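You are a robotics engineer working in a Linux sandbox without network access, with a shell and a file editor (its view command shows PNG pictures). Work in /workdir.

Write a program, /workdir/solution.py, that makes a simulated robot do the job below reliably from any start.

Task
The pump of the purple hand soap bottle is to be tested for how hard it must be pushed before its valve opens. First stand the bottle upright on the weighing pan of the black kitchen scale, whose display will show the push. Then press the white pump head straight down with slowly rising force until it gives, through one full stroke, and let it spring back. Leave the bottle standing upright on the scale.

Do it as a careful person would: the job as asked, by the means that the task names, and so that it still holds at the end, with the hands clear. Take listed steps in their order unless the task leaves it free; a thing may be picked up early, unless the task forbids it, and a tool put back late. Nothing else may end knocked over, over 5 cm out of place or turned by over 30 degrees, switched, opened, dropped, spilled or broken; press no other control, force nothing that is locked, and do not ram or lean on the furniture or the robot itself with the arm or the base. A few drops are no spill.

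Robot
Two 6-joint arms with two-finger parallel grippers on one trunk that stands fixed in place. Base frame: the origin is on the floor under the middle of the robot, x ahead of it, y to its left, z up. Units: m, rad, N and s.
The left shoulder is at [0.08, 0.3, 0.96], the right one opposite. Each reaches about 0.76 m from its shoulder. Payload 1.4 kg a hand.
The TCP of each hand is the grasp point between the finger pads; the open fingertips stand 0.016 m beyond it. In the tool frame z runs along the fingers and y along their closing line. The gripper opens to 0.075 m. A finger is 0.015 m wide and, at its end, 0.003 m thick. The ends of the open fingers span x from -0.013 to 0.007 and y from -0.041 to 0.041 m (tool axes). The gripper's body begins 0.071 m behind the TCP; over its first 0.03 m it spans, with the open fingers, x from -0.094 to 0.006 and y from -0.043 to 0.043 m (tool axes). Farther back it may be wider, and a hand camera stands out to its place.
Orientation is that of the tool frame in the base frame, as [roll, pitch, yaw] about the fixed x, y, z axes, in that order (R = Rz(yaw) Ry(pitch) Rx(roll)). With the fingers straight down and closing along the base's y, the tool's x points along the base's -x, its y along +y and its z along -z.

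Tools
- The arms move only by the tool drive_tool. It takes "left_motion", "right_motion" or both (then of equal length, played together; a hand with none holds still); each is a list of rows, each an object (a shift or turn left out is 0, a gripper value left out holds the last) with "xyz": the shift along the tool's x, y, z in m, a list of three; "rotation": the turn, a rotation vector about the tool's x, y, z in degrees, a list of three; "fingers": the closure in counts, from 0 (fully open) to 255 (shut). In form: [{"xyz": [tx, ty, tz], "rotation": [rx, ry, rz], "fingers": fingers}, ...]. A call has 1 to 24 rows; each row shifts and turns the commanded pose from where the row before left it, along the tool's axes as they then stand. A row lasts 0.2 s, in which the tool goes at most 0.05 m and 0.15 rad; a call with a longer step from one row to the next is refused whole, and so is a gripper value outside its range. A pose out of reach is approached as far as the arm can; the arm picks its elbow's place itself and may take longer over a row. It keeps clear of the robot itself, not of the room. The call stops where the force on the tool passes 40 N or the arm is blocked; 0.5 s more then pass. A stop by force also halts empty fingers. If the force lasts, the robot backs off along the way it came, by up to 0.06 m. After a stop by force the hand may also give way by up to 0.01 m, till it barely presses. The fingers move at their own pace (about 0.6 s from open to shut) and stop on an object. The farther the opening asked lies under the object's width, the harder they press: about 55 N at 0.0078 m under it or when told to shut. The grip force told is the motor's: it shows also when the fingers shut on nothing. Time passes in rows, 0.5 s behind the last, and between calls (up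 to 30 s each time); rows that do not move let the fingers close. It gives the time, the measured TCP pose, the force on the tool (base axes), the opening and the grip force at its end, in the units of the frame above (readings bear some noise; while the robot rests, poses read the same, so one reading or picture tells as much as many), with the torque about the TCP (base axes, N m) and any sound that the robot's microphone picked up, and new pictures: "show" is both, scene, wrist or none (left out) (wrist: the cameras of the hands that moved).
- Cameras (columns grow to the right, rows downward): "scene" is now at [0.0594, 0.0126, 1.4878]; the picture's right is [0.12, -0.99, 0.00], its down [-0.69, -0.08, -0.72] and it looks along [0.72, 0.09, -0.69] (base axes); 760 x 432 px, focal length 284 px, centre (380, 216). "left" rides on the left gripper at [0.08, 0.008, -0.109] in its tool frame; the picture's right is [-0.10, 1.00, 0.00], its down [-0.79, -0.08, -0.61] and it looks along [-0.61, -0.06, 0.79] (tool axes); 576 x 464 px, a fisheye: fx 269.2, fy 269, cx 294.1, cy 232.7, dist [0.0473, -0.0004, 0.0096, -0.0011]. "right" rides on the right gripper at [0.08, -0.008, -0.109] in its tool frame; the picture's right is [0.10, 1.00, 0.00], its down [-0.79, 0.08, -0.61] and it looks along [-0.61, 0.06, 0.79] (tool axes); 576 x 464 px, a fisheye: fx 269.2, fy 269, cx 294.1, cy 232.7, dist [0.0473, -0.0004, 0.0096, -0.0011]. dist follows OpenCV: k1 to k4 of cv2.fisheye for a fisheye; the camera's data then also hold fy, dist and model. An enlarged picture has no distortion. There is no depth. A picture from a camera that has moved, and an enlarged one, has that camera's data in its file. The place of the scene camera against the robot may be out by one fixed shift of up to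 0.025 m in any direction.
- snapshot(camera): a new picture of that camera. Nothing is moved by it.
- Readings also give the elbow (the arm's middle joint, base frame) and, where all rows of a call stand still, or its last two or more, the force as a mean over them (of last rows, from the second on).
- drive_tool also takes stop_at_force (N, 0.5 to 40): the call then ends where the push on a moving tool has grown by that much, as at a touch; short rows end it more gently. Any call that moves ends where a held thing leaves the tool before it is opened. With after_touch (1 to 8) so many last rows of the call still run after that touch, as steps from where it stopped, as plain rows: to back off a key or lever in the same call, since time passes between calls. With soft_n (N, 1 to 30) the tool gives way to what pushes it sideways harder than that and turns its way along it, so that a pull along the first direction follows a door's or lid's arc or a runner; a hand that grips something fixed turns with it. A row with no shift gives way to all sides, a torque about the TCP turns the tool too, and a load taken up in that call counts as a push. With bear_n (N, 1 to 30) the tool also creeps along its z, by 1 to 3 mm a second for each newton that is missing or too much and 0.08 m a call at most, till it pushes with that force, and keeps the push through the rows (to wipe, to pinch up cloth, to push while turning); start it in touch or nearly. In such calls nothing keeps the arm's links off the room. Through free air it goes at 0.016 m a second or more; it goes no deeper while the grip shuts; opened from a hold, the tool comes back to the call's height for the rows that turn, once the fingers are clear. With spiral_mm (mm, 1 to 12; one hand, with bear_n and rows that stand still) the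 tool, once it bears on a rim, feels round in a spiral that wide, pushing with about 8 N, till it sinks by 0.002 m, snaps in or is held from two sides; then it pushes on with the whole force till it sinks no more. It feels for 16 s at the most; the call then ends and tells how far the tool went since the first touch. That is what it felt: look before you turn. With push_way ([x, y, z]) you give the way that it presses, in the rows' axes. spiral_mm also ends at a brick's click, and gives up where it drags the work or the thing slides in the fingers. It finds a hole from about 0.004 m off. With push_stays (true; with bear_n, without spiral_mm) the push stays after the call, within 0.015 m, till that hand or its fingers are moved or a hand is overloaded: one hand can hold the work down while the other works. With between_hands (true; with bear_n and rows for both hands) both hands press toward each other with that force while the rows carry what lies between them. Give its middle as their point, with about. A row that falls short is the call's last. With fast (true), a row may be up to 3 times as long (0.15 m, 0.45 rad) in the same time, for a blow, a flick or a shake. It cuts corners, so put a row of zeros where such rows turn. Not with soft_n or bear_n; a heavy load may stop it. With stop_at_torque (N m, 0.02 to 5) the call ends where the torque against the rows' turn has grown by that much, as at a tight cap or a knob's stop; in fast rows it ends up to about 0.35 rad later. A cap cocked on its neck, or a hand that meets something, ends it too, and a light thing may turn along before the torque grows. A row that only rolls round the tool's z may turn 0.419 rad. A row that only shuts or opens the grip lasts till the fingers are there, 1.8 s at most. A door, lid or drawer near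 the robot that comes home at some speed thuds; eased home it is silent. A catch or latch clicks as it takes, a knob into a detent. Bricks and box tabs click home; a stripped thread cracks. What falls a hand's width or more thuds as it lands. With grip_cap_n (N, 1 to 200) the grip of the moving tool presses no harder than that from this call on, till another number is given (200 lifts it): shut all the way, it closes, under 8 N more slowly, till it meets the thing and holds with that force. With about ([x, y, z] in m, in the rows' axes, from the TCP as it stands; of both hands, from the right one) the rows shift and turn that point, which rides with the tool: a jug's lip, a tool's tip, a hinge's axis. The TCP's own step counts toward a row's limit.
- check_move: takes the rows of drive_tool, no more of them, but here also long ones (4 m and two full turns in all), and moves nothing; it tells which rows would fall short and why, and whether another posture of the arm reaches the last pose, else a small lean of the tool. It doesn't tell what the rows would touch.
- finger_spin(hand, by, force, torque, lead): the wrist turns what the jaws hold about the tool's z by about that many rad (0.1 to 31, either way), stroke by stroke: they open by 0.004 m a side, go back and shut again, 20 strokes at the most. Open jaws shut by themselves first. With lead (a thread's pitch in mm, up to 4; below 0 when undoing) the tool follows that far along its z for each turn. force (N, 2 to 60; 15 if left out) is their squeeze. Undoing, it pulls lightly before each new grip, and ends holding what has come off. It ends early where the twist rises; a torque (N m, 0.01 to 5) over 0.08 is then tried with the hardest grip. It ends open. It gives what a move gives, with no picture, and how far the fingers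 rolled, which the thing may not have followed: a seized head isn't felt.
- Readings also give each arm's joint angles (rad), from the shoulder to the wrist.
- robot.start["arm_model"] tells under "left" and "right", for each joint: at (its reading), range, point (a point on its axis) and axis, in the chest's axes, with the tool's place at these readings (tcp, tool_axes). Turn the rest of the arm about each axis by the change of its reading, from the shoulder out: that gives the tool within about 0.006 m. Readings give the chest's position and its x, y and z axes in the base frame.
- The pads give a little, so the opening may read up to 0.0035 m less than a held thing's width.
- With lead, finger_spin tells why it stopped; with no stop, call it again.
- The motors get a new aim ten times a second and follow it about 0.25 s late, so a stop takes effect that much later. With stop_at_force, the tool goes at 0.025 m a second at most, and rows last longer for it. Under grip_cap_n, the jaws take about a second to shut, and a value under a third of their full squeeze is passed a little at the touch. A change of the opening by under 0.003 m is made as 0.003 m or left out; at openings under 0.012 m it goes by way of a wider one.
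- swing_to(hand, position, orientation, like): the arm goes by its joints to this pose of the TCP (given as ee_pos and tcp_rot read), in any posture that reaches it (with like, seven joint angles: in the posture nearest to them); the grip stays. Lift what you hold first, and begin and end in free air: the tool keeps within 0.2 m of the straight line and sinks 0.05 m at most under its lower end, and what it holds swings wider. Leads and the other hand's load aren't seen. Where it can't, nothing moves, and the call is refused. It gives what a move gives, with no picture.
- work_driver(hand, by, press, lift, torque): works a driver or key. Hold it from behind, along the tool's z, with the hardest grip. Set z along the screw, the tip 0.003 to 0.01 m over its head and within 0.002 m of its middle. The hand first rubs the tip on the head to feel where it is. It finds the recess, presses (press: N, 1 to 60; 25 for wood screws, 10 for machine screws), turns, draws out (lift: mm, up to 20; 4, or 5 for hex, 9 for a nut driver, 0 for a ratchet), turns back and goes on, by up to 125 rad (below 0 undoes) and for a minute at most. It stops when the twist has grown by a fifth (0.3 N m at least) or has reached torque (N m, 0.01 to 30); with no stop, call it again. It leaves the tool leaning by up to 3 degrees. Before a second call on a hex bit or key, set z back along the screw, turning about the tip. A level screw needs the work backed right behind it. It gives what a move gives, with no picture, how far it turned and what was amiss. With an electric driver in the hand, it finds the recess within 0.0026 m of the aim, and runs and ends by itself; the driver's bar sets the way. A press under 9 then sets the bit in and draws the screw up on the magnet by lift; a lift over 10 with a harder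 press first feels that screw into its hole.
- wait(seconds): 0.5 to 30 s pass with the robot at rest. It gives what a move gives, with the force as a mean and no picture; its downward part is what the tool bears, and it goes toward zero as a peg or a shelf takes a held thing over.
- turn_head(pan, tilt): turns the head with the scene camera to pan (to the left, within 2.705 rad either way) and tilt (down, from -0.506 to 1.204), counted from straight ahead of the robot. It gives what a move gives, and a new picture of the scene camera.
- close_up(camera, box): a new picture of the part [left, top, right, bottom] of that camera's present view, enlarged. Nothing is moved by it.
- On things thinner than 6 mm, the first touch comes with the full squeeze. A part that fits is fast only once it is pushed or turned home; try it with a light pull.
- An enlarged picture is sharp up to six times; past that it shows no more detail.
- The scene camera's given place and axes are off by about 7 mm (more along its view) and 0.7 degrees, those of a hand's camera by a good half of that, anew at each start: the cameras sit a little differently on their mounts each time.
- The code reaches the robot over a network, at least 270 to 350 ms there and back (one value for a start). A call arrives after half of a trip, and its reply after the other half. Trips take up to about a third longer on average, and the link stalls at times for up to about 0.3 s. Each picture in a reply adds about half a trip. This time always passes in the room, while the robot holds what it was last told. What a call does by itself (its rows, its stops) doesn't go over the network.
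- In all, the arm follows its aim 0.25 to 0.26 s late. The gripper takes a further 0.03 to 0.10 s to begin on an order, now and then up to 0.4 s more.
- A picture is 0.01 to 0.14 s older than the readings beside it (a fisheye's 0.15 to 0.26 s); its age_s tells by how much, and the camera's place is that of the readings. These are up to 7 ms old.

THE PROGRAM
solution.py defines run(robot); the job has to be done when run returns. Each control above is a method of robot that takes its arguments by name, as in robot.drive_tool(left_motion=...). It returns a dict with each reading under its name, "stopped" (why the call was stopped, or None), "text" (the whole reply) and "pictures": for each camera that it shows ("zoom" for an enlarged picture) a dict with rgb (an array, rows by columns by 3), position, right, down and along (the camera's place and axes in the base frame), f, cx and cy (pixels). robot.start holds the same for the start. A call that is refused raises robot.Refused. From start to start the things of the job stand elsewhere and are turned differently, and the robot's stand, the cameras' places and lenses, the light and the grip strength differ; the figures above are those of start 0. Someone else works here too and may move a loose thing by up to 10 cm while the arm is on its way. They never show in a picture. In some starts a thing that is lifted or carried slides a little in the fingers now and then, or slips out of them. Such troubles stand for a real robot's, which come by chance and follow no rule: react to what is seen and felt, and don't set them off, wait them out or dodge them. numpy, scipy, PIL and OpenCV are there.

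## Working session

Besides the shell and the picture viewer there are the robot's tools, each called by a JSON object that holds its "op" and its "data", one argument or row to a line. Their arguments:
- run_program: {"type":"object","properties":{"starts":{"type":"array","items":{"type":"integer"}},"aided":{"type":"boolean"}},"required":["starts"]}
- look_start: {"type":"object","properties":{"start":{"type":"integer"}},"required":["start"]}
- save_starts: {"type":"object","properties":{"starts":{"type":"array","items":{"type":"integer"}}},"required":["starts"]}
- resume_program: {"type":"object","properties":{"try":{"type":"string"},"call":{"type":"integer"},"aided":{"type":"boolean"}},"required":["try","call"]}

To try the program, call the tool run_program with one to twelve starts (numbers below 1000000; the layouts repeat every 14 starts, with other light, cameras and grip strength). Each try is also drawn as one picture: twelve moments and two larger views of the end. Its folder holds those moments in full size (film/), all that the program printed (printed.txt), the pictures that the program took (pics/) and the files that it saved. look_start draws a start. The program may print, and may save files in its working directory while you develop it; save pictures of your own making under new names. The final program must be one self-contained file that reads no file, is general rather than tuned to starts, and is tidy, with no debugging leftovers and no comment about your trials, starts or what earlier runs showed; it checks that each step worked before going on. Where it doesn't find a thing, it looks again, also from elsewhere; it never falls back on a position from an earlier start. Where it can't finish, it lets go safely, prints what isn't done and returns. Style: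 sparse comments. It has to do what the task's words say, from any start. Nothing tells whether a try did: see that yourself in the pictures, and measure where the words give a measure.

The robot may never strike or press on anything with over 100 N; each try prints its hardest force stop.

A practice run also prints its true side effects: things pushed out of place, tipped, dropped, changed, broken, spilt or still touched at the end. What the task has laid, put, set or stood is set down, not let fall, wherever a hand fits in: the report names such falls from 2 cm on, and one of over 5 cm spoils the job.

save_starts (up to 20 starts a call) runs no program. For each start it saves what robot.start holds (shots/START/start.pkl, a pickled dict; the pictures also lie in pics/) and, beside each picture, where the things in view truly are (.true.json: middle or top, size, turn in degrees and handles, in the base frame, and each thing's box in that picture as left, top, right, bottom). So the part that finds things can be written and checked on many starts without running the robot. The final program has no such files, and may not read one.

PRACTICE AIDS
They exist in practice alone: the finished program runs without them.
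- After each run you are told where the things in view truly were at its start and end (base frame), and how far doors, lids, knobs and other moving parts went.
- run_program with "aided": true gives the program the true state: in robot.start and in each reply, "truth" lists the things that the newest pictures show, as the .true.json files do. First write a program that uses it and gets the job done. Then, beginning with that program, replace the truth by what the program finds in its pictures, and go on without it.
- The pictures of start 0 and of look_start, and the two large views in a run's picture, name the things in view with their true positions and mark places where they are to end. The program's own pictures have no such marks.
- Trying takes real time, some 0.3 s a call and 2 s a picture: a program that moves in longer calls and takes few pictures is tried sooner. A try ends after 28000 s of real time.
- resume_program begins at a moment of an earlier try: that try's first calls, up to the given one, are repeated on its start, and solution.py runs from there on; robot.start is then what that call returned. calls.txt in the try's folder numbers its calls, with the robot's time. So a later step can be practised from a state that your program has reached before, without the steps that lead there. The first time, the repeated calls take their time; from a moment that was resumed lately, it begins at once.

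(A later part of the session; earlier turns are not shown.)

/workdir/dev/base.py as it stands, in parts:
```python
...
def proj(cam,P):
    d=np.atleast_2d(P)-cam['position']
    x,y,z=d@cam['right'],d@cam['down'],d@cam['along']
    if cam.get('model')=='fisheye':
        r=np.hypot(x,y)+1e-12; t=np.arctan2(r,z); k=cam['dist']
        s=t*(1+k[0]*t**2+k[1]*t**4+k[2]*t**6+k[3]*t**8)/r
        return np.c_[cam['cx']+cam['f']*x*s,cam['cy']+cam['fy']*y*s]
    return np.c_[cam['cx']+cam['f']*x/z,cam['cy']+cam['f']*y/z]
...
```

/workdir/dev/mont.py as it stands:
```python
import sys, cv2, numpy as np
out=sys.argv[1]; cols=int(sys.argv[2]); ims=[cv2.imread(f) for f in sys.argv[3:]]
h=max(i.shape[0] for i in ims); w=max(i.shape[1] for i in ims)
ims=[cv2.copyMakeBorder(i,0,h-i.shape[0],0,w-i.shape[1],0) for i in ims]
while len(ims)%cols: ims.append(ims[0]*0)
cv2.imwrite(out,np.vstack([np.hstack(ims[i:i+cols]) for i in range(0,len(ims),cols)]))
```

View /workdir/dev/m.png

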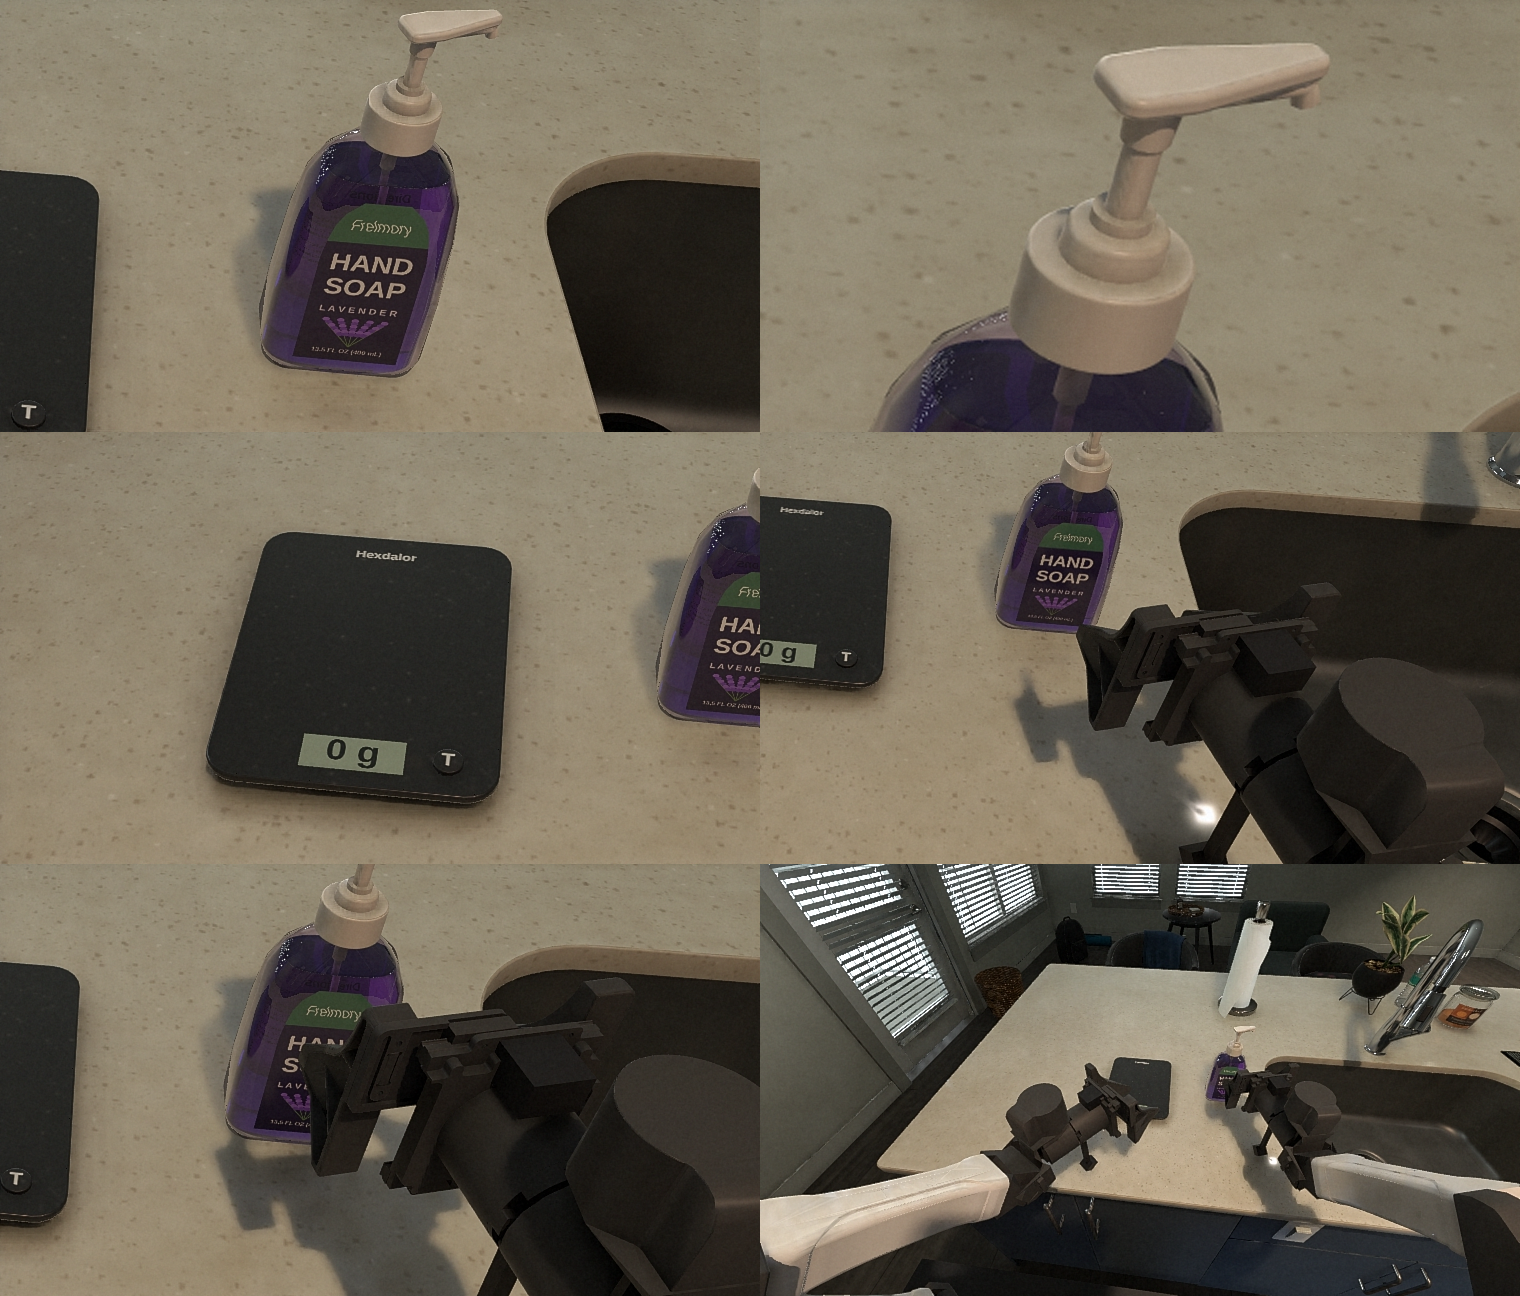

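View /workdir/dev/m2.png

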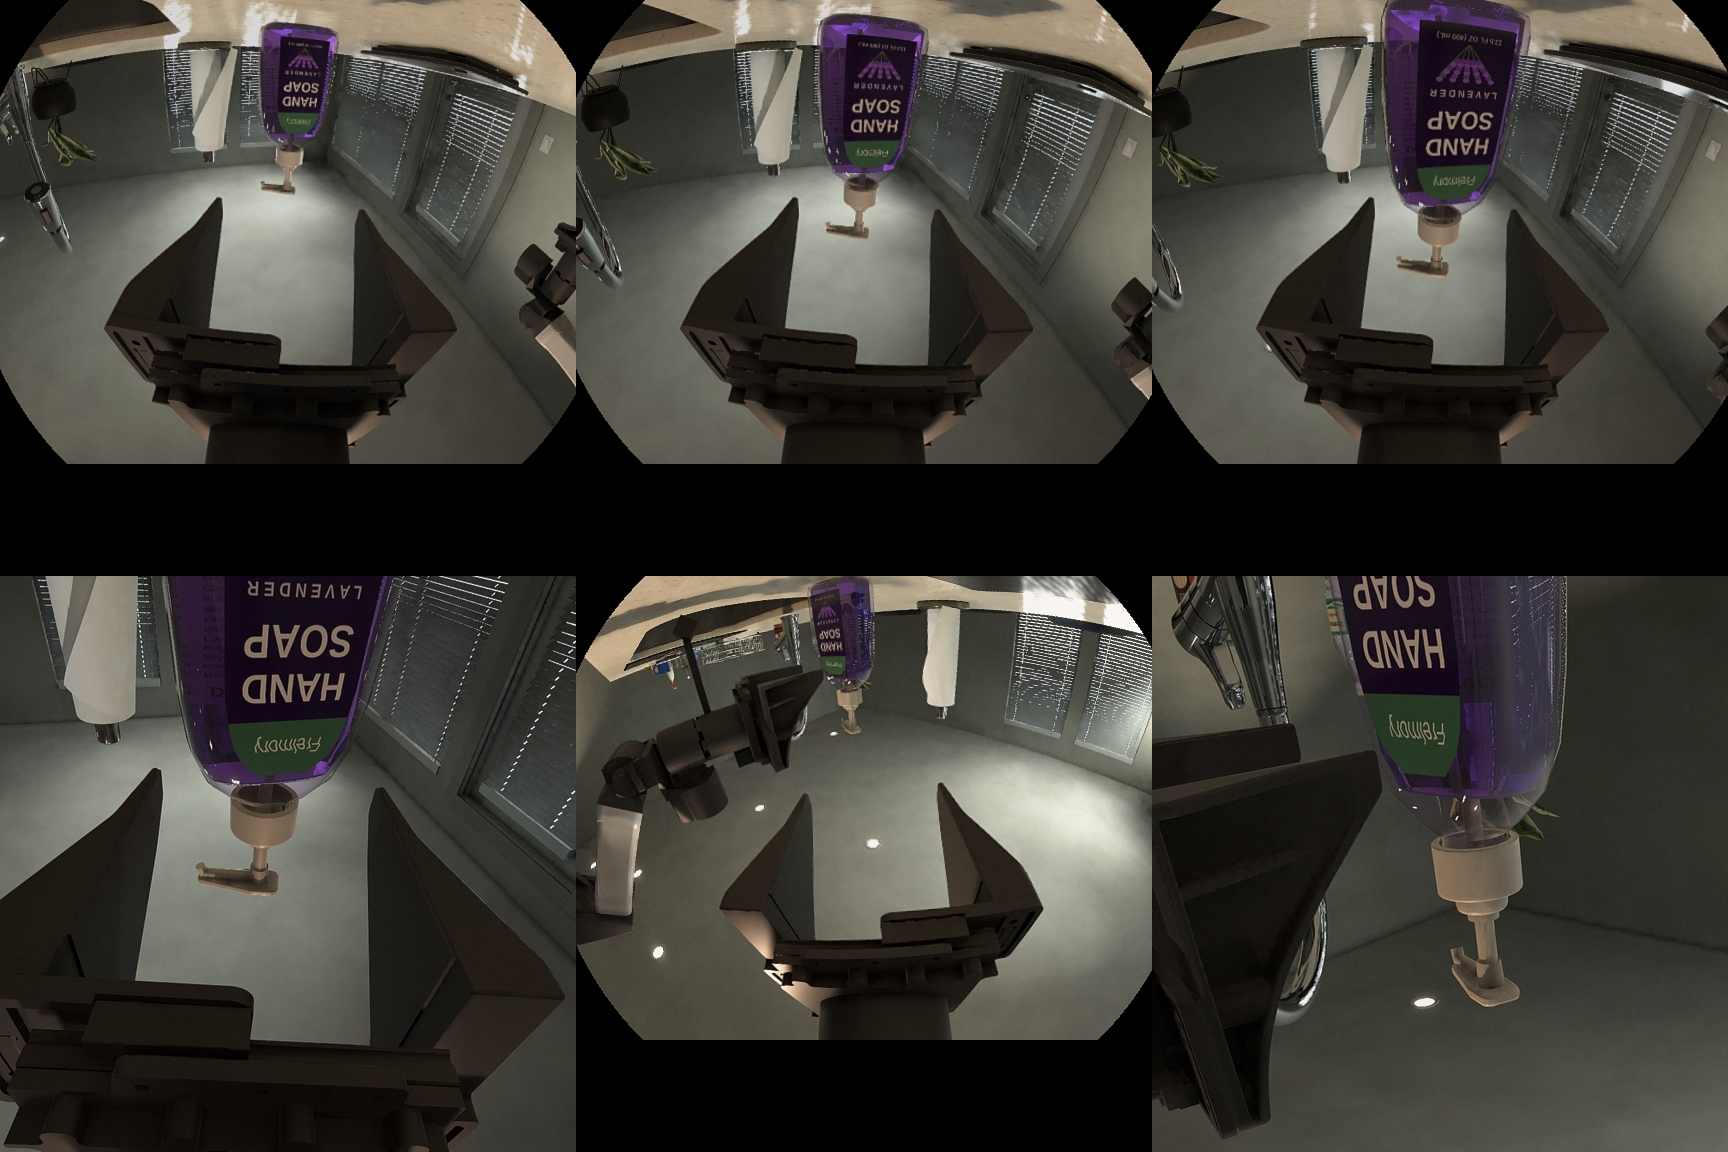

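```bash
cd /workdir; cat > dev/ov.py <<'E'
import sys; sys.path.insert(0,'dev')
from base import *
S=pickle.load(open('runs/002_start0/saved.pkl','rb'))
ims=[]
for k,c in (('far','right'),('mid','right'),('near','right'),('wz','zoom'),('lz','zoom'),('pump','zoom')):
    cam=S[k]['pictures'][c]; im=cam['rgb'][:,:,::-1].copy()
    a=np.linspace(0,2*np.pi,60)
    for z,r in ((1.094,0.0175),(1.075,0.0175),(1.128,0.002),(0.914,0.03)):
        P=np.c_[0.6+r*np.cos(a),-0.145+r*np.sin(a),z+0*a]
        cv2.polylines(im,[np.round(proj(cam,P)*16).astype(np.int32)],False,(0,255,0),1,cv2.LINE_AA,4)
    cv2.imwrite(f'dev/o_{k}.png',im)
    print(k,cam['position'])
E
python3 dev/ov.py; python3 dev/mont.py dev/m.png 3 dev/o_{far,mid,near,wz,lz,pump}.png
```

```text
far [ 0.2885 -0.2456  0.9512]
mid [ 0.3788 -0.2182  0.946 ]
near [ 0.4366 -0.2022  0.9489]
wz [ 0.4366 -0.2021  0.9488]
lz [0.3414 0.1282 0.9845]
pump [0.0594 0.0126 1.4878]
```

View /workdir/dev/m.png

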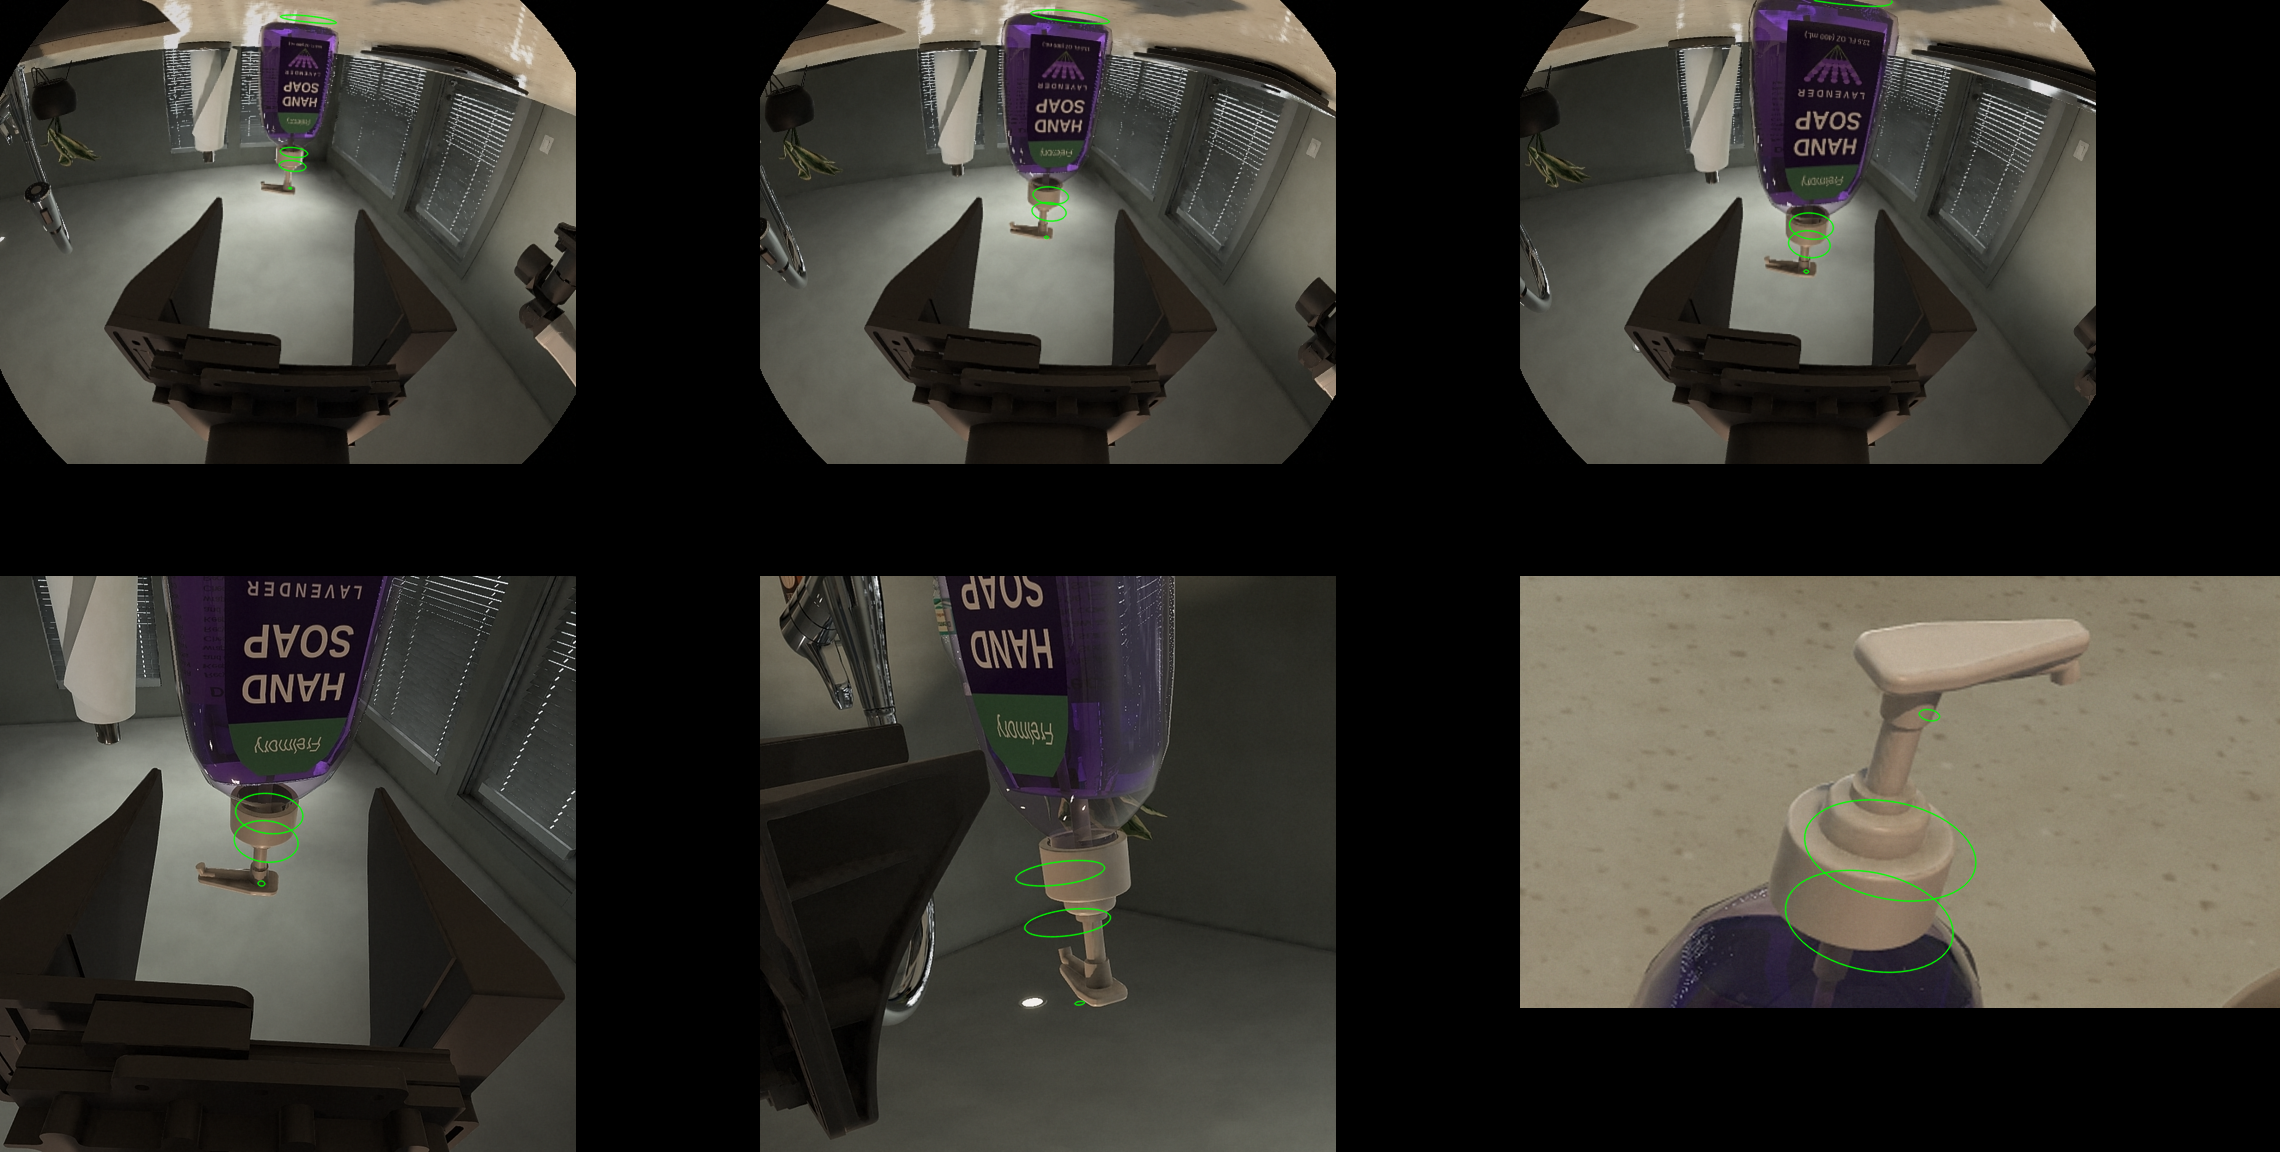

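```bash
cd /workdir; cat > dev/base.py <<'E'
import pickle
import numpy as np
import cv2
from scipy.spatial.transform import Rotation as Rot
np.set_printoptions(precision=4,suppress=True,linewidth=200)

def facing(yaw,pitch):
    z=np.array([np.cos(yaw)*np.cos(pitch),np.sin(yaw)*np.cos(pitch),-np.sin(pitch)])
    y=np.array([-np.sin(yaw),np.cos(yaw),0])
    return np.c_[np.cross(y,z),y,z]
def proj(cam,P):
    d=np.atleast_2d(P)-cam['position']
    x,y,z=d@cam['right'],d@cam['down'],d@cam['along']
    if cam.get('model')=='fisheye':
        r=np.hypot(x,y)+1e-12; t=np.arctan2(r,z); k=cam['dist']
        s=t*(1+k[0]*t**2+k[1]*t**4+k[2]*t**6+k[3]*t**8)/r
        return np.c_[cam['cx']+cam['f']*x*s,cam['cy']+cam['fy']*y*s]
    return np.c_[cam['cx']+cam['f']*x/z,cam['cy']+cam['f']*y/z]
class Kin:
    def __init__(s, start, hand):
        m=start['arm_model'][hand]
        keep=[i for i,a in enumerate(m['axis']) if np.linalg.norm(a)>0.5]
        s.keep=keep
        c=np.array(start['chest position'])
        s.q0=np.array(m['at'])[keep]; s.lim=np.array(m['range'])[keep]
        s.pt=np.array(m['point'])[keep]+c; a=np.array(m['axis'])[keep]; s.ax=a/np.linalg.norm(a,axis=1)[:,None]
        s.p0=np.array(m['tcp'])+c; s.R0=Rot.from_matrix(np.array(m['tool_axes']).T).as_matrix()
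    def chain(s,q):
        R=np.eye(3); t=np.zeros(3); P=[];A=[]
        for i in range(6):
            P.append(R@s.pt[i]+t); A.append(R@s.ax[i])
            r=Rot.from_rotvec(s.ax[i]*(q[i]-s.q0[i])).as_matrix()
            t=t+R@(s.pt[i]-r@s.pt[i]); R=R@r
        return R@s.p0+t, R@s.R0, np.array(P), np.array(A)
    def ik(s,p,R,q=None):
        q=(s.q0 if q is None else q).copy()
        for k in range(80):
            pp,RR,P,A=s.chain(q)
            e=np.r_[p-pp,0.3*Rot.from_matrix(R@RR.T).as_rotvec()]
            if np.linalg.norm(e)<1e-5: break
            J=np.vstack([np.cross(A,pp-P).T,0.3*A.T])
            d=J.T@np.linalg.solve(J@J.T+1e-4*np.eye(6),e)
            q=np.clip(q+d*min(1,0.3/max(abs(d).max(),1e-9)),s.lim[:,0],s.lim[:,1])
        return q,np.linalg.norm(e)
LOG=[]
class Arm:
    def __init__(s,robot,hand,model=None):
        s.r=robot; s.h=hand; s.k=Kin(model or robot.start,hand); s.take(robot.start); s.cp=s.p.copy(); s.cR=s.R.copy()
    def take(s,o):
        s.o=o; s.p=np.array(o[s.h+'_ee_pos']); s.R=Rot.from_euler('xyz',o[s.h+'_tcp_rot']).as_matrix()
        s.F=np.array(o[s.h+'_contact_force']); s.w=o[s.h+'_gripper_width']; s.q=np.array(o[s.h+'_joint angles'])[s.k.keep]
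    def log(s,tag=''):
        qc,_=s.k.ik(s.cp,s.cR,s.q); qm,_=s.k.ik(s.p,s.R,s.q)
        LOG.append(dict(tag=tag,h=s.h,p=s.p,R=s.R,cp=s.cp,cR=s.cR,q=s.q,qc=qc,qm=qm,F=s.F,t=s.o['t']))
        extra=[l for l in s.o['text'].split('\n') if not l.startswith(('left_','right_','t:','chest','head pan')) and 'joints allow' not in l and 'truth' not in l]
        print(f"{tag:7s} t={s.o['t']:.1f} p={s.p} e={((s.p-s.cp)*1000).round(1)} rot={np.degrees(Rot.from_matrix(s.R@s.cR.T).as_rotvec()).round(1)} dq={((qm-qc)*1000).round()} F={s.F} w={s.w} g={s.o[s.h+'_gripper_force']} {s.o['stopped'] or ''} {' | '.join(extra)[:200]}")
    def play(s,poses,fingers=None,tail=0,tag='',**kw):
        rows=[]
        for p,R in poses:
            row={'xyz':list(map(float,s.cR.T@(p-s.cp))),'rotation':list(map(float,np.degrees(Rot.from_matrix(s.cR.T@R).as_rotvec())))}
            if fingers is not None: row['fingers']=fingers
            rows.append(row); s.cp=p; s.cR=R
        rows+=[{'xyz':[0,0,0]}]*tail
        for i in range(0,len(rows),24):
            s.take(s.r.drive_tool(**{s.h+'_motion':rows[i:i+24]},**kw))
        s.log(tag); return s.o
    def go(s,p,R=None,step=0.02,turn=0.1,**kw):
        p=np.array(p,float); R=s.cR if R is None else R
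        rv=Rot.from_matrix(s.cR.T@R).as_rotvec()
        n=int(max(1,np.ceil(np.linalg.norm(p-s.cp)/step-1e-6),np.ceil(np.linalg.norm(rv)/turn)))
        return s.play([(s.cp+(p-s.cp)*i/n,s.cR@Rot.from_rotvec(rv*i/n).as_matrix()) for i in range(1,n+1)],**kw)
    def swing(s,p,R,**kw):
        qa,_=s.k.ik(s.cp,s.cR,s.q); qb,e=s.k.ik(np.array(p),R,qa)
        assert e<1e-3
        n=2
        while True:
            P=[s.k.chain(qa+(qb-qa)*i/n)[:2] for i in range(n+1)]
            if all(np.linalg.norm(a[0]-b[0])<0.035 and np.linalg.norm(Rot.from_matrix(a[1].T@b[1]).as_rotvec())<0.12 for a,b in zip(P,P[1:])): break
            n+=1
        return s.play(P[1:],**kw)
    def aim(s,P,pitch=0):
        return facing(np.arctan2(P[1]-s.k.pt[0][1],P[0]-s.k.pt[0][0]),pitch)
SAVED={}
def keep(name,o):
    SAVED[name]=o; SAVED['log']=LOG
    pickle.dump(SAVED,open('saved.pkl','wb'))
def zoom(robot,cam,P,half,name,camera='scene'):
    u,v=proj(cam,P)[0]
    o=robot.close_up(camera=camera,box=[int(u-half),int(v-half),int(u+half),int(v+half)])
    keep(name,o); return o
def truth(o,name):
    for t in o['truth']:
        if t['name']==name: return t
def tell(o):
    b=truth(o,'hand soap bottle'); p=truth(o,'soap pump'); c=truth(o,'soap pump collar')
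    print('     TRUE',b and (b['centre'],b['yaw'],b['tilt']),p and (p['handles'],p['now']),c and c['yaw'])
E
cat > dev/e2.py <<'E'
def run(robot):
    st=robot.start
    b=np.array(truth(st,'hand soap bottle')['centre']); pan=np.array(truth(st,'kitchen scale pan')['top'])
    cam=st['pictures']['scene']; Z=np.array([0,0,1.])
    A=Arm(robot,'right'); L=Arm(robot,'left')
    R=A.aim(b); g=np.array([b[0],b[1],1.078])
    A.swing(g-0.2*R[:,2],R,tag='far')
    A.go(g-0.08*R[:,2],tag='mid')
    A.go(g-0.03*R[:,2],step=0.01,tag='near',show='wrist'); keep('near',A.o)
    A.go(g+0.005*R[:,2],step=0.01,tag='at',show='wrist'); keep('at',A.o)
    zoom(robot,cam,g,40,'z_at')
    A.go(A.cp,fingers=255,grip_cap_n=40,tag='shut',show='wrist'); keep('shut',A.o); tell(A.o)
    zoom(robot,cam,g,40,'z_shut')
    for i in range(6):
        A.go(A.cp+0.01*Z,step=0.004,tag='lift'); tell(A.o)
    o=robot.snapshot(camera='right'); keep('lifted',o); tell(o)
    R2=A.aim(pan); g2=np.array([pan[0],pan[1],A.cp[2]+0.01])
    A.go(g2,R2,step=0.012,tag='carry',show='both'); keep('carry',A.o); tell(A.o)
    for i in range(10):
        A.go(A.cp-0.005*Z,step=0.002,tail=2,tag='lower'); tell(A.o)
    zoom(robot,cam,pan,60,'z_down')
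    A.go(A.cp,fingers=0,tag='open',show='wrist'); keep('open',A.o); tell(A.o)
    A.go(A.cp-0.12*R2[:,2]+0.005*Z,tag='back',show='both'); keep('back',A.o); tell(A.o)
    zoom(robot,cam,pan,60,'z_free')
E
cat dev/base.py dev/e2.py > solution.py
```

```text
(no output)
```

{"op": "run_program", "data": {
  "starts": [0],
  "aided": true
}}

```text
start 0: the program ran to its end; ended at 51 s after 29 calls; force stops 0; side effects: scale was pushed out of place; picture: runs/003_start0/film.png
truly, at the start (base frame, m): hand soap bottle middle [0.6, -0.145, 0.997], turned -90.0 degrees; kitchen scale pan top [0.618, 0.075, 0.932], turned -90.0 degrees; soap pump middle [0.603, -0.153, 1.121], slid to -0.0 (shut 0.0, open 0.013); disposal switch middle [0.318, -0.32, 0.78], turned to -6.0 degrees (shut -6.0, open 6.0); kitchen scale tare button middle [0.514, 0.02, 0.933], slid to -0.0 (shut 0.0, open 0.002); kitchen scale middle [0.6, 0.075, 0.923], turned -90.0 degrees; spray button middle [0.664, -0.533, 1.156], slid to -0.0 (shut 0.0, open 0.003)
truly, at the end (base frame, m): hand soap bottle middle [0.595, 0.019, 0.997], turned -67.0 degrees; kitchen scale pan top [0.613, 0.148, 0.932], turned -93.0 degrees; soap pump middle [0.603, 0.015, 1.121], slid to -0.0 (shut 0.0, open 0.013); soap pump collar middle [0.595, 0.02, 1.01], turned -67.0 degrees; kitchen scale tare button middle [0.507, 0.099, 0.933], slid to -0.0 (shut 0.0, open 0.002); kitchen scale middle [0.595, 0.149, 0.923], turned -93.0 degrees
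truly, parts that move: soap pump slides from 0 (shut) to 13 (open) mm: -0 at the start, -0 to -0 on the way, -0 at the end; disposal switch turns from -6 (shut) to 6 (open) degrees: -6 at the start, -6 to -6 on the way, -6 at the end; kitchen scale tare button slides from 0 (shut) to 2 (open) mm: -0 at the start, -0 to -0 on the way, -0 at the end; spray button slides from 0 (shut) to 3 (open) mm: -0 at the start, -0 to -0 on the way, -0 at the end; spray head slides from 0 (shut) to 70 (open) mm: -0 at the start, -0 to -0 on the way, -0 at the end
15.  16.  17. 124.  46. -40.] F=[ 2.  -1.6 -1.7] w=0.0336 g=37.0  
     TRUE ([0.606, 0.036, 1.003], -74.0, 16) ([[0.631, 0.061, 1.129]], -0.0) -74.0
lower   t=32.7 p=[0.6241 0.0562 1.0885] e=[  6.1 -18.8 -44.5] rot=[-6.5  5.4 -3.3] dq=[-14.  17.  18. 106.  46. -40.] F=[ 2.6 -1.2 -0.7] w=0.0336 g=37.3  
     TRUE ([0.606, 0.037, 1.002], -74.0, 16) ([[0.632, 0.062, 1.128]], -0.0) -74.0
lower   t=34.5 p=[0.6246 0.057  1.0881] e=[  6.6 -18.  -39.9] rot=[-6.1  4.8 -3.3] dq=[-14.  16.  12.  98.  47. -40.] F=[ 3.9 -1.2  0.6] w=0.0336 g=37.1  
     TRUE ([0.607, 0.037, 1.002], -73.0, 16) ([[0.633, 0.062, 1.128]], -0.0) -73.0
lower   t=36.4 p=[0.6255 0.0572 1.0877] e=[  7.5 -17.8 -35.3] rot=[-5.6  4.1 -3.4] dq=[-14.  16.   7.  90.  47. -40.] F=[ 2.5 -0.4  0.2] w=0.0336 g=36.7  
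     TRUE ([0.607, 0.037, 1.002], -73.0, 17) ([[0.634, 0.063, 1.128]], -0.0) -73.0
lower   t=38.2 p=[0.6262 0.0581 1.0874] e=[  8.2 -16.9 -30.6] rot=[-4.9  3.2 -3.3] dq=[-14.  15.   8.  70.  46. -39.] F=[ 3.6 -0.2  0. ] w=0.0336 g=37.1  
     TRUE ([0.608, 0.037, 1.002], -73.0, 17) ([[0.635, 0.064, 1.127]], -0.0) -73.0
lower   t=40.0 p=[0.6267 0.0586 1.0871] e=[  8.7 -16.4 -25.9] rot=[-4.4  2.5 -3.3] dq=[-14.  14.   6.  58.  46. -39.] F=[4.6 0.5 0.2] w=0.0336 g=36.7  
     TRUE ([0.608, 0.038, 1.002], -72.0, 17) ([[0.636, 0.064, 1.127]], -0.0) -72.0
lower   t=41.8 p=[0.6274 0.0589 1.0871] e=[  9.4 -16.1 -20.9] rot=[-4.1  1.9 -3.2] dq=[-14.  14.  -3.  56.  44. -39.] F=[4.5 0.7 0.8] w=0.0336 g=36.9  
     TRUE ([0.609, 0.038, 1.001], -72.0, 17) ([[0.637, 0.065, 1.127]], -0.0) -72.0
lower   t=43.6 p=[0.6278 0.0592 1.0868] e=[  9.8 -15.8 -16.2] rot=[-3.6  1.3 -3.2] dq=[-15.  12.  -5.  45.  42. -40.] F=[4.8 1.  1.4] w=0.0336 g=35.9  
     TRUE ([0.609, 0.038, 1.001], -72.0, 17) ([[0.637, 0.065, 1.127]], -0.0) -72.0
lower   t=45.5 p=[0.6279 0.0594 1.0864] e=[  9.9 -15.6 -11.6] rot=[-3.1  0.7 -3.1] dq=[-15.   9.  -6.  37.  40. -38.] F=[3.7 0.4 2.2] w=0.0336 g=35.9  
     TRUE ([0.609, 0.038, 1.001], -71.0, 17) ([[0.637, 0.065, 1.127]], -0.0) -71.0
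open    t=47.2 p=[0.6237 0.0668 1.0885] e=[ 5.7 -8.2 -9.5] rot=[-1.5  1.1 -1.5] dq=[-10.   9.  -5.  26.  16. -11.] F=[2.3 0.8 0.5] w=0.0749 g=0.2  
     TRUE ([0.612, 0.032, 1.0], -66.0, 16) ([[0.642, 0.051, 1.127]], -0.0) -66.0
back    t=49.6 p=[0.523  0.0069 1.0969] e=[ 4.6 -1.2 -6.1] rot=[-1.   0.4 -0.7] dq=[ -2.  17. -10.   7.  10. -10.] F=[6.4 3.3 1.1] w=0.0749 g=0.0  
     TRUE ([0.604, 0.023, 0.999], -67.0, 8) ([[0.621, 0.03, 1.129]], -0.0) -67.0
```

```bash
cd /workdir; d=$(ls -d runs/* | tail -1); echo $d; cat $d/printed.txt; ls $d/pics | grep png | tr '\n' ' '
```

```text
runs/003_start0
far     t=3.9 p=[ 0.4097 -0.2022  1.078 ] e=[ 1.9 -2.   0. ] rot=[-0.6  0.2 -0.4] dq=[-4.  7. -9.  8.  3. -9.] F=[ 3.6 -1.2 -1.9] w=0.0749 g=0.0  
mid     t=5.9 p=[ 0.5195 -0.1707  1.0738] e=[-3.6 -3.6 -4.2] rot=[-0.7  0.6 -0.1] dq=[ -5. -13.  16.  11.  -3.  -9.] F=[-6.5 -3.2 -0.7] w=0.0749 g=0.0  
near    t=7.8 p=[ 0.5694 -0.1559  1.0792] e=[-1.8 -2.6  1.2] rot=[-0.5 -0.2 -0.1] dq=[ -4. -10.   8.   1.  -2.  -9.] F=[-3.1 -1.7 -1. ] w=0.0749 g=0.2  
at      t=9.6 p=[ 0.6031 -0.1462  1.0805] e=[-1.7 -2.6  2.5] rot=[-0.1 -0.5  0. ] dq=[ -5. -10.  11.  -8.  -5.  -5.] F=[-6.8 -2.4 -0.5] w=0.0749 g=0.0  
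shut    t=12.5 p=[ 0.6032 -0.1446  1.0813] e=[-1.6 -1.   3.3] rot=[ 0.1 -0.4  0.1] dq=[ -2. -10.   6.  -3.  -3.  -1.] F=[-3.  -1.6  0.4] w=0.0336 g=36.6  
     TRUE ([0.6, -0.146, 0.997], -90.0, 0) ([[0.601, -0.147, 1.129]], -0.0) -90.0
lift    t=14.5 p=[ 0.6039 -0.1446  1.082 ] e=[-0.9 -1.  -6. ] rot=[-0.2  0.5  0.1] dq=[-2.  2. 13. -7. -4. -1.] F=[-2.4 -0.8 -2.8] w=0.0336 g=36.4  
     TRUE ([0.6, -0.146, 0.997], -90.0, 1) ([[0.602, -0.147, 1.129]], -0.0) -90.0
lift    t=16.0 p=[ 0.6049 -0.1445  1.0823] e=[  0.1  -0.9 -15.7] rot=[-0.5  1.5  0.1] dq=[-3. 15. 19. -6. -4. -1.] F=[-1.6 -1.1 -3.9] w=0.0336 g=36.5  
     TRUE ([0.6, -0.146, 0.998], -90.0, 2) ([[0.604, -0.146, 1.129]], -0.0) -90.0
lift    t=17.4 p=[ 0.6054 -0.1445  1.0831] e=[  0.6  -0.9 -24.9] rot=[-0.9  2.9  0.1] dq=[-3. 24. 20. 11. -4. -1.] F=[ 1.1 -0.4 -3.8] w=0.0336 g=36.1  
     TRUE ([0.599, -0.146, 0.998], -90.0, 3) ([[0.605, -0.146, 1.129]], -0.0) -90.0
lift    t=18.8 p=[ 0.6055 -0.1448  1.0841] e=[  0.7  -1.2 -33.9] rot=[-1.2  4.1  0.1] dq=[-4. 31. 27. 17. -5. -1.] F=[ 0.   0.5 -8.2] w=0.0336 g=36.2  
     TRUE ([0.598, -0.146, 0.998], -90.0, 4) ([[0.606, -0.146, 1.129]], -0.0) -90.0
lift    t=20.3 p=[ 0.6041 -0.1449  1.0844] e=[ -0.7  -1.3 -43.6] rot=[-1.7  5.9  0.1] dq=[-3. 33. 32. 41. -4. -1.] F=[ 1.5  0.7 -6.2] w=0.0336 g=36.3  
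     TRUE ([0.594, -0.148, 0.999], -90.0, 5) ([[0.606, -0.146, 1.13]], -0.0) -90.0
lift    t=21.8 p=[ 0.6035 -0.1452  1.0847] e=[ -1.3  -1.6 -53.3] rot=[-2.2  7.6  0.1] dq=[-3. 39. 35. 64. -5. -1.] F=[-1.5 -0.1 -6.6] w=0.0336 g=36.3  
     TRUE ([0.59, -0.148, 0.999], -91.0, 7) ([[0.607, -0.146, 1.13]], -0.0) -91.0
     TRUE ([0.59, -0.148, 0.999], -91.0, 7) ([[0.607, -0.146, 1.13]], -0.0) -91.0
carry   t=26.9 p=[0.6252 0.0498 1.0909] e=[  7.2 -25.2 -57.1] rot=[-8.   6.5 -4.2] dq=[-20.  13.  47. 111.  57. -49.] F=[-8.6 -7.6 -7.3] w=0.0336 g=36.8  
     TRUE ([0.608, 0.03, 1.004], -76.0, 16) ([[0.633, 0.055, 1.13]], -0.0) -76.0
lower   t=29.0 p=[0.6222 0.0549 1.0908] e=[  4.2 -20.1 -52.2] rot=[-7.5  6.7 -3.3] dq=[-14.  14.  27. 127.  47. -40.] F=[-1.  -2.8 -1.4] w=0.0336 g=36.8  
     TRUE ([0.605, 0.036, 1.004], -74.0, 15) ([[0.63, 0.06, 1.13]], -0.0) -74.0
lower   t=30.9 p=[0.6232 0.0554 1.09  ] e=[  5.2 -19.6 -48. ] rot=[-7.1  6.2 -3.3] dq=[-15.  16.  17. 124.  46. -40.] F=[ 2.  -1.6 -1.7] w=0.0336 g=37.0  
     TRUE ([0.606, 0.036, 1.003], -74.0, 16) ([[0.631, 0.061, 1.129]], -0.0) -74.0
lower   t=32.7 p=[0.6241 0.0562 1.0885] e=[  6.1 -18.8 -44.5] rot=[-6.5  5.4 -3.3] dq=[-14.  17.  18. 106.  46. -40.] F=[ 2.6 -1.2 -0.7] w=0.0336 g=37.3  
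     TRUE ([0.606, 0.037, 1.002], -74.0, 16) ([[0.632, 0.062, 1.128]], -0.0) -74.0
lower   t=34.5 p=[0.6246 0.057  1.0881] e=[  6.6 -18.  -39.9] rot=[-6.1  4.8 -3.3] dq=[-14.  16.  12.  98.  47. -40.] F=[ 3.9 -1.2  0.6] w=0.0336 g=37.1  
     TRUE ([0.607, 0.037, 1.002], -73.0, 16) ([[0.633, 0.062, 1.128]], -0.0) -73.0
lower   t=36.4 p=[0.6255 0.0572 1.0877] e=[  7.5 -17.8 -35.3] rot=[-5.6  4.1 -3.4] dq=[-14.  16.   7.  90.  47. -40.] F=[ 2.5 -0.4  0.2] w=0.0336 g=36.7  
     TRUE ([0.607, 0.037, 1.002], -73.0, 17) ([[0.634, 0.063, 1.128]], -0.0) -73.0
lower   t=38.2 p=[0.6262 0.0581 1.0874] e=[  8.2 -16.9 -30.6] rot=[-4.9  3.2 -3.3] dq=[-14.  15.   8.  70.  46. -39.] F=[ 3.6 -0.2  0. ] w=0.0336 g=37.1  
     TRUE ([0.608, 0.037, 1.002], -73.0, 17) ([[0.635, 0.064, 1.127]], -0.0) -73.0
lower   t=40.0 p=[0.6267 0.0586 1.0871] e=[  8.7 -16.4 -25.9] rot=[-4.4  2.5 -3.3] dq=[-14.  14.   6.  58.  46. -39.] F=[4.6 0.5 0.2] w=0.0336 g=36.7  
     TRUE ([0.608, 0.038, 1.002], -72.0, 17) ([[0.636, 0.064, 1.127]], -0.0) -72.0
lower   t=41.8 p=[0.6274 0.0589 1.0871] e=[  9.4 -16.1 -20.9] rot=[-4.1  1.9 -3.2] dq=[-14.  14.  -3.  56.  44. -39.] F=[4.5 0.7 0.8] w=0.0336 g=36.9  
     TRUE ([0.609, 0.038, 1.001], -72.0, 17) ([[0.637, 0.065, 1.127]], -0.0) -72.0
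lower   t=43.6 p=[0.6278 0.0592 1.0868] e=[  9.8 -15.8 -16.2] rot=[-3.6  1.3 -3.2] dq=[-15.  12.  -5.  45.  42. -40.] F=[4.8 1.  1.4] w=0.0336 g=35.9  
     TRUE ([0.609, 0.038, 1.001], -72.0, 17) ([[0.637, 0.065, 1.127]], -0.0) -72.0
lower   t=45.5 p=[0.6279 0.0594 1.0864] e=[  9.9 -15.6 -11.6] rot=[-3.1  0.7 -3.1] dq=[-15.   9.  -6.  37.  40. -38.] F=[3.7 0.4 2.2] w=0.0336 g=35.9  
     TRUE ([0.609, 0.038, 1.001], -71.0, 17) ([[0.637, 0.065, 1.127]], -0.0) -71.0
open    t=47.2 p=[0.6237 0.0668 1.0885] e=[ 5.7 -8.2 -9.5] rot=[-1.5  1.1 -1.5] dq=[-10.   9.  -5.  26.  16. -11.] F=[2.3 0.8 0.5] w=0.0749 g=0.2  
     TRUE ([0.612, 0.032, 1.0], -66.0, 16) ([[0.642, 0.051, 1.127]], -0.0) -66.0
back    t=49.6 p=[0.523  0.0069 1.0969] e=[ 4.6 -1.2 -6.1] rot=[-1.   0.4 -0.7] dq=[ -2.  17. -10.   7.  10. -10.] F=[6.4 3.3 1.1] w=0.0749 g=0.0  
     TRUE ([0.604, 0.023, 0.999], -67.0, 8) ([[0.621, 0.03, 1.129]], -0.0) -67.0
000_left.png 000_right.png 000_scene.png 004_right.png 005_right.png 006_zoom.png 007_right.png 009_zoom.png 017_right.png 018_right.png 018_scene.png 032_zoom.png 033_right.png 034_right.png 034_scene.png 035_zoom.png 
```

```bash
cd /workdir; python3 - <<'E'
s=open('dev/base.py').read()
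s=s.replace("F=s.F,t=s.o['t'])","F=s.F,t=s.o['t'],T=np.array(s.o[s.h+'_wrist_torque']))")
s=s.replace("SAVED={}","""    def jac(s,q):
        p,R,P,A=s.k.chain(q); return np.vstack([np.cross(A,p-P).T,A.T])
    def bias(s,q,F):
        return s.jac(q)[:3].T@np.array(F,float)/KP
    def qplay(s,qs,**kw):
        return s.play([s.k.chain(q)[:2] for q in qs],**kw)
    def qgo(s,q,n,**kw):
        qa,_=s.k.ik(s.cp,s.cR,s.q)
        return s.qplay([qa+(q-qa)*i/n for i in range(1,n+1)],**kw)
KP=np.array([80,80,80,10,10,10.])
SAVED={}""")
open('dev/base.py','w').write(s)
E
cat > dev/e3.py <<'E'
def run(robot):
    st=robot.start
    b=np.array(truth(st,'hand soap bottle')['centre']); pan=np.array(truth(st,'kitchen scale pan')['top'])
    cam=st['pictures']['scene']; Z=np.array([0,0,1.])
    A=Arm(robot,'right'); L=Arm(robot,'left')
    R=A.aim(b); g=np.array([b[0],b[1],1.078])
    A.swing(g-0.2*R[:,2],R,tag='far')
    A.go(g-0.05*R[:,2]+0.1*Z,tag='mid')
    q0,_=A.k.ik(A.cp,A.cR,A.q)
    sg=np.array([1,1,-1,1,1,1])
    for a in [10,20,30,40,50,40,30,20,10,0,-10,-20,-30,-40,-50,-20,0,10,15,20,25,30,35]:
        A.qgo(q0+sg*a/1000,2,tail=3,tag=f'a{a}')
    A.go(g-0.1*R[:,2],R,tag='mid')
    A.go(g+0.005*R[:,2],step=0.01,tag='at')
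    A.go(A.cp,fingers=255,grip_cap_n=40,tag='shut'); tell(A.o)
    q0,_=A.k.ik(A.p,A.R,A.q)
    for F in (1,2,3,4,4.5,5,5.5,6,6.5,7,7.5,8):
        A.qgo(q0+A.bias(q0,F*Z),4,tail=3,tag=f'F{F}'); tell(A.o)
    o=robot.snapshot(camera='right'); keep('lifted',o)
    for F in (7,6,5,4,3,2,1,0):
        A.qgo(q0+A.bias(q0,F*Z),4,tail=3,tag=f'F{F}'); tell(A.o)
    A.go(A.cp,fingers=0,tag='open',show='wrist'); keep('open',A.o); tell(A.o)
E
cat dev/base.py dev/e3.py > solution.py
```

```text
(no output)
```

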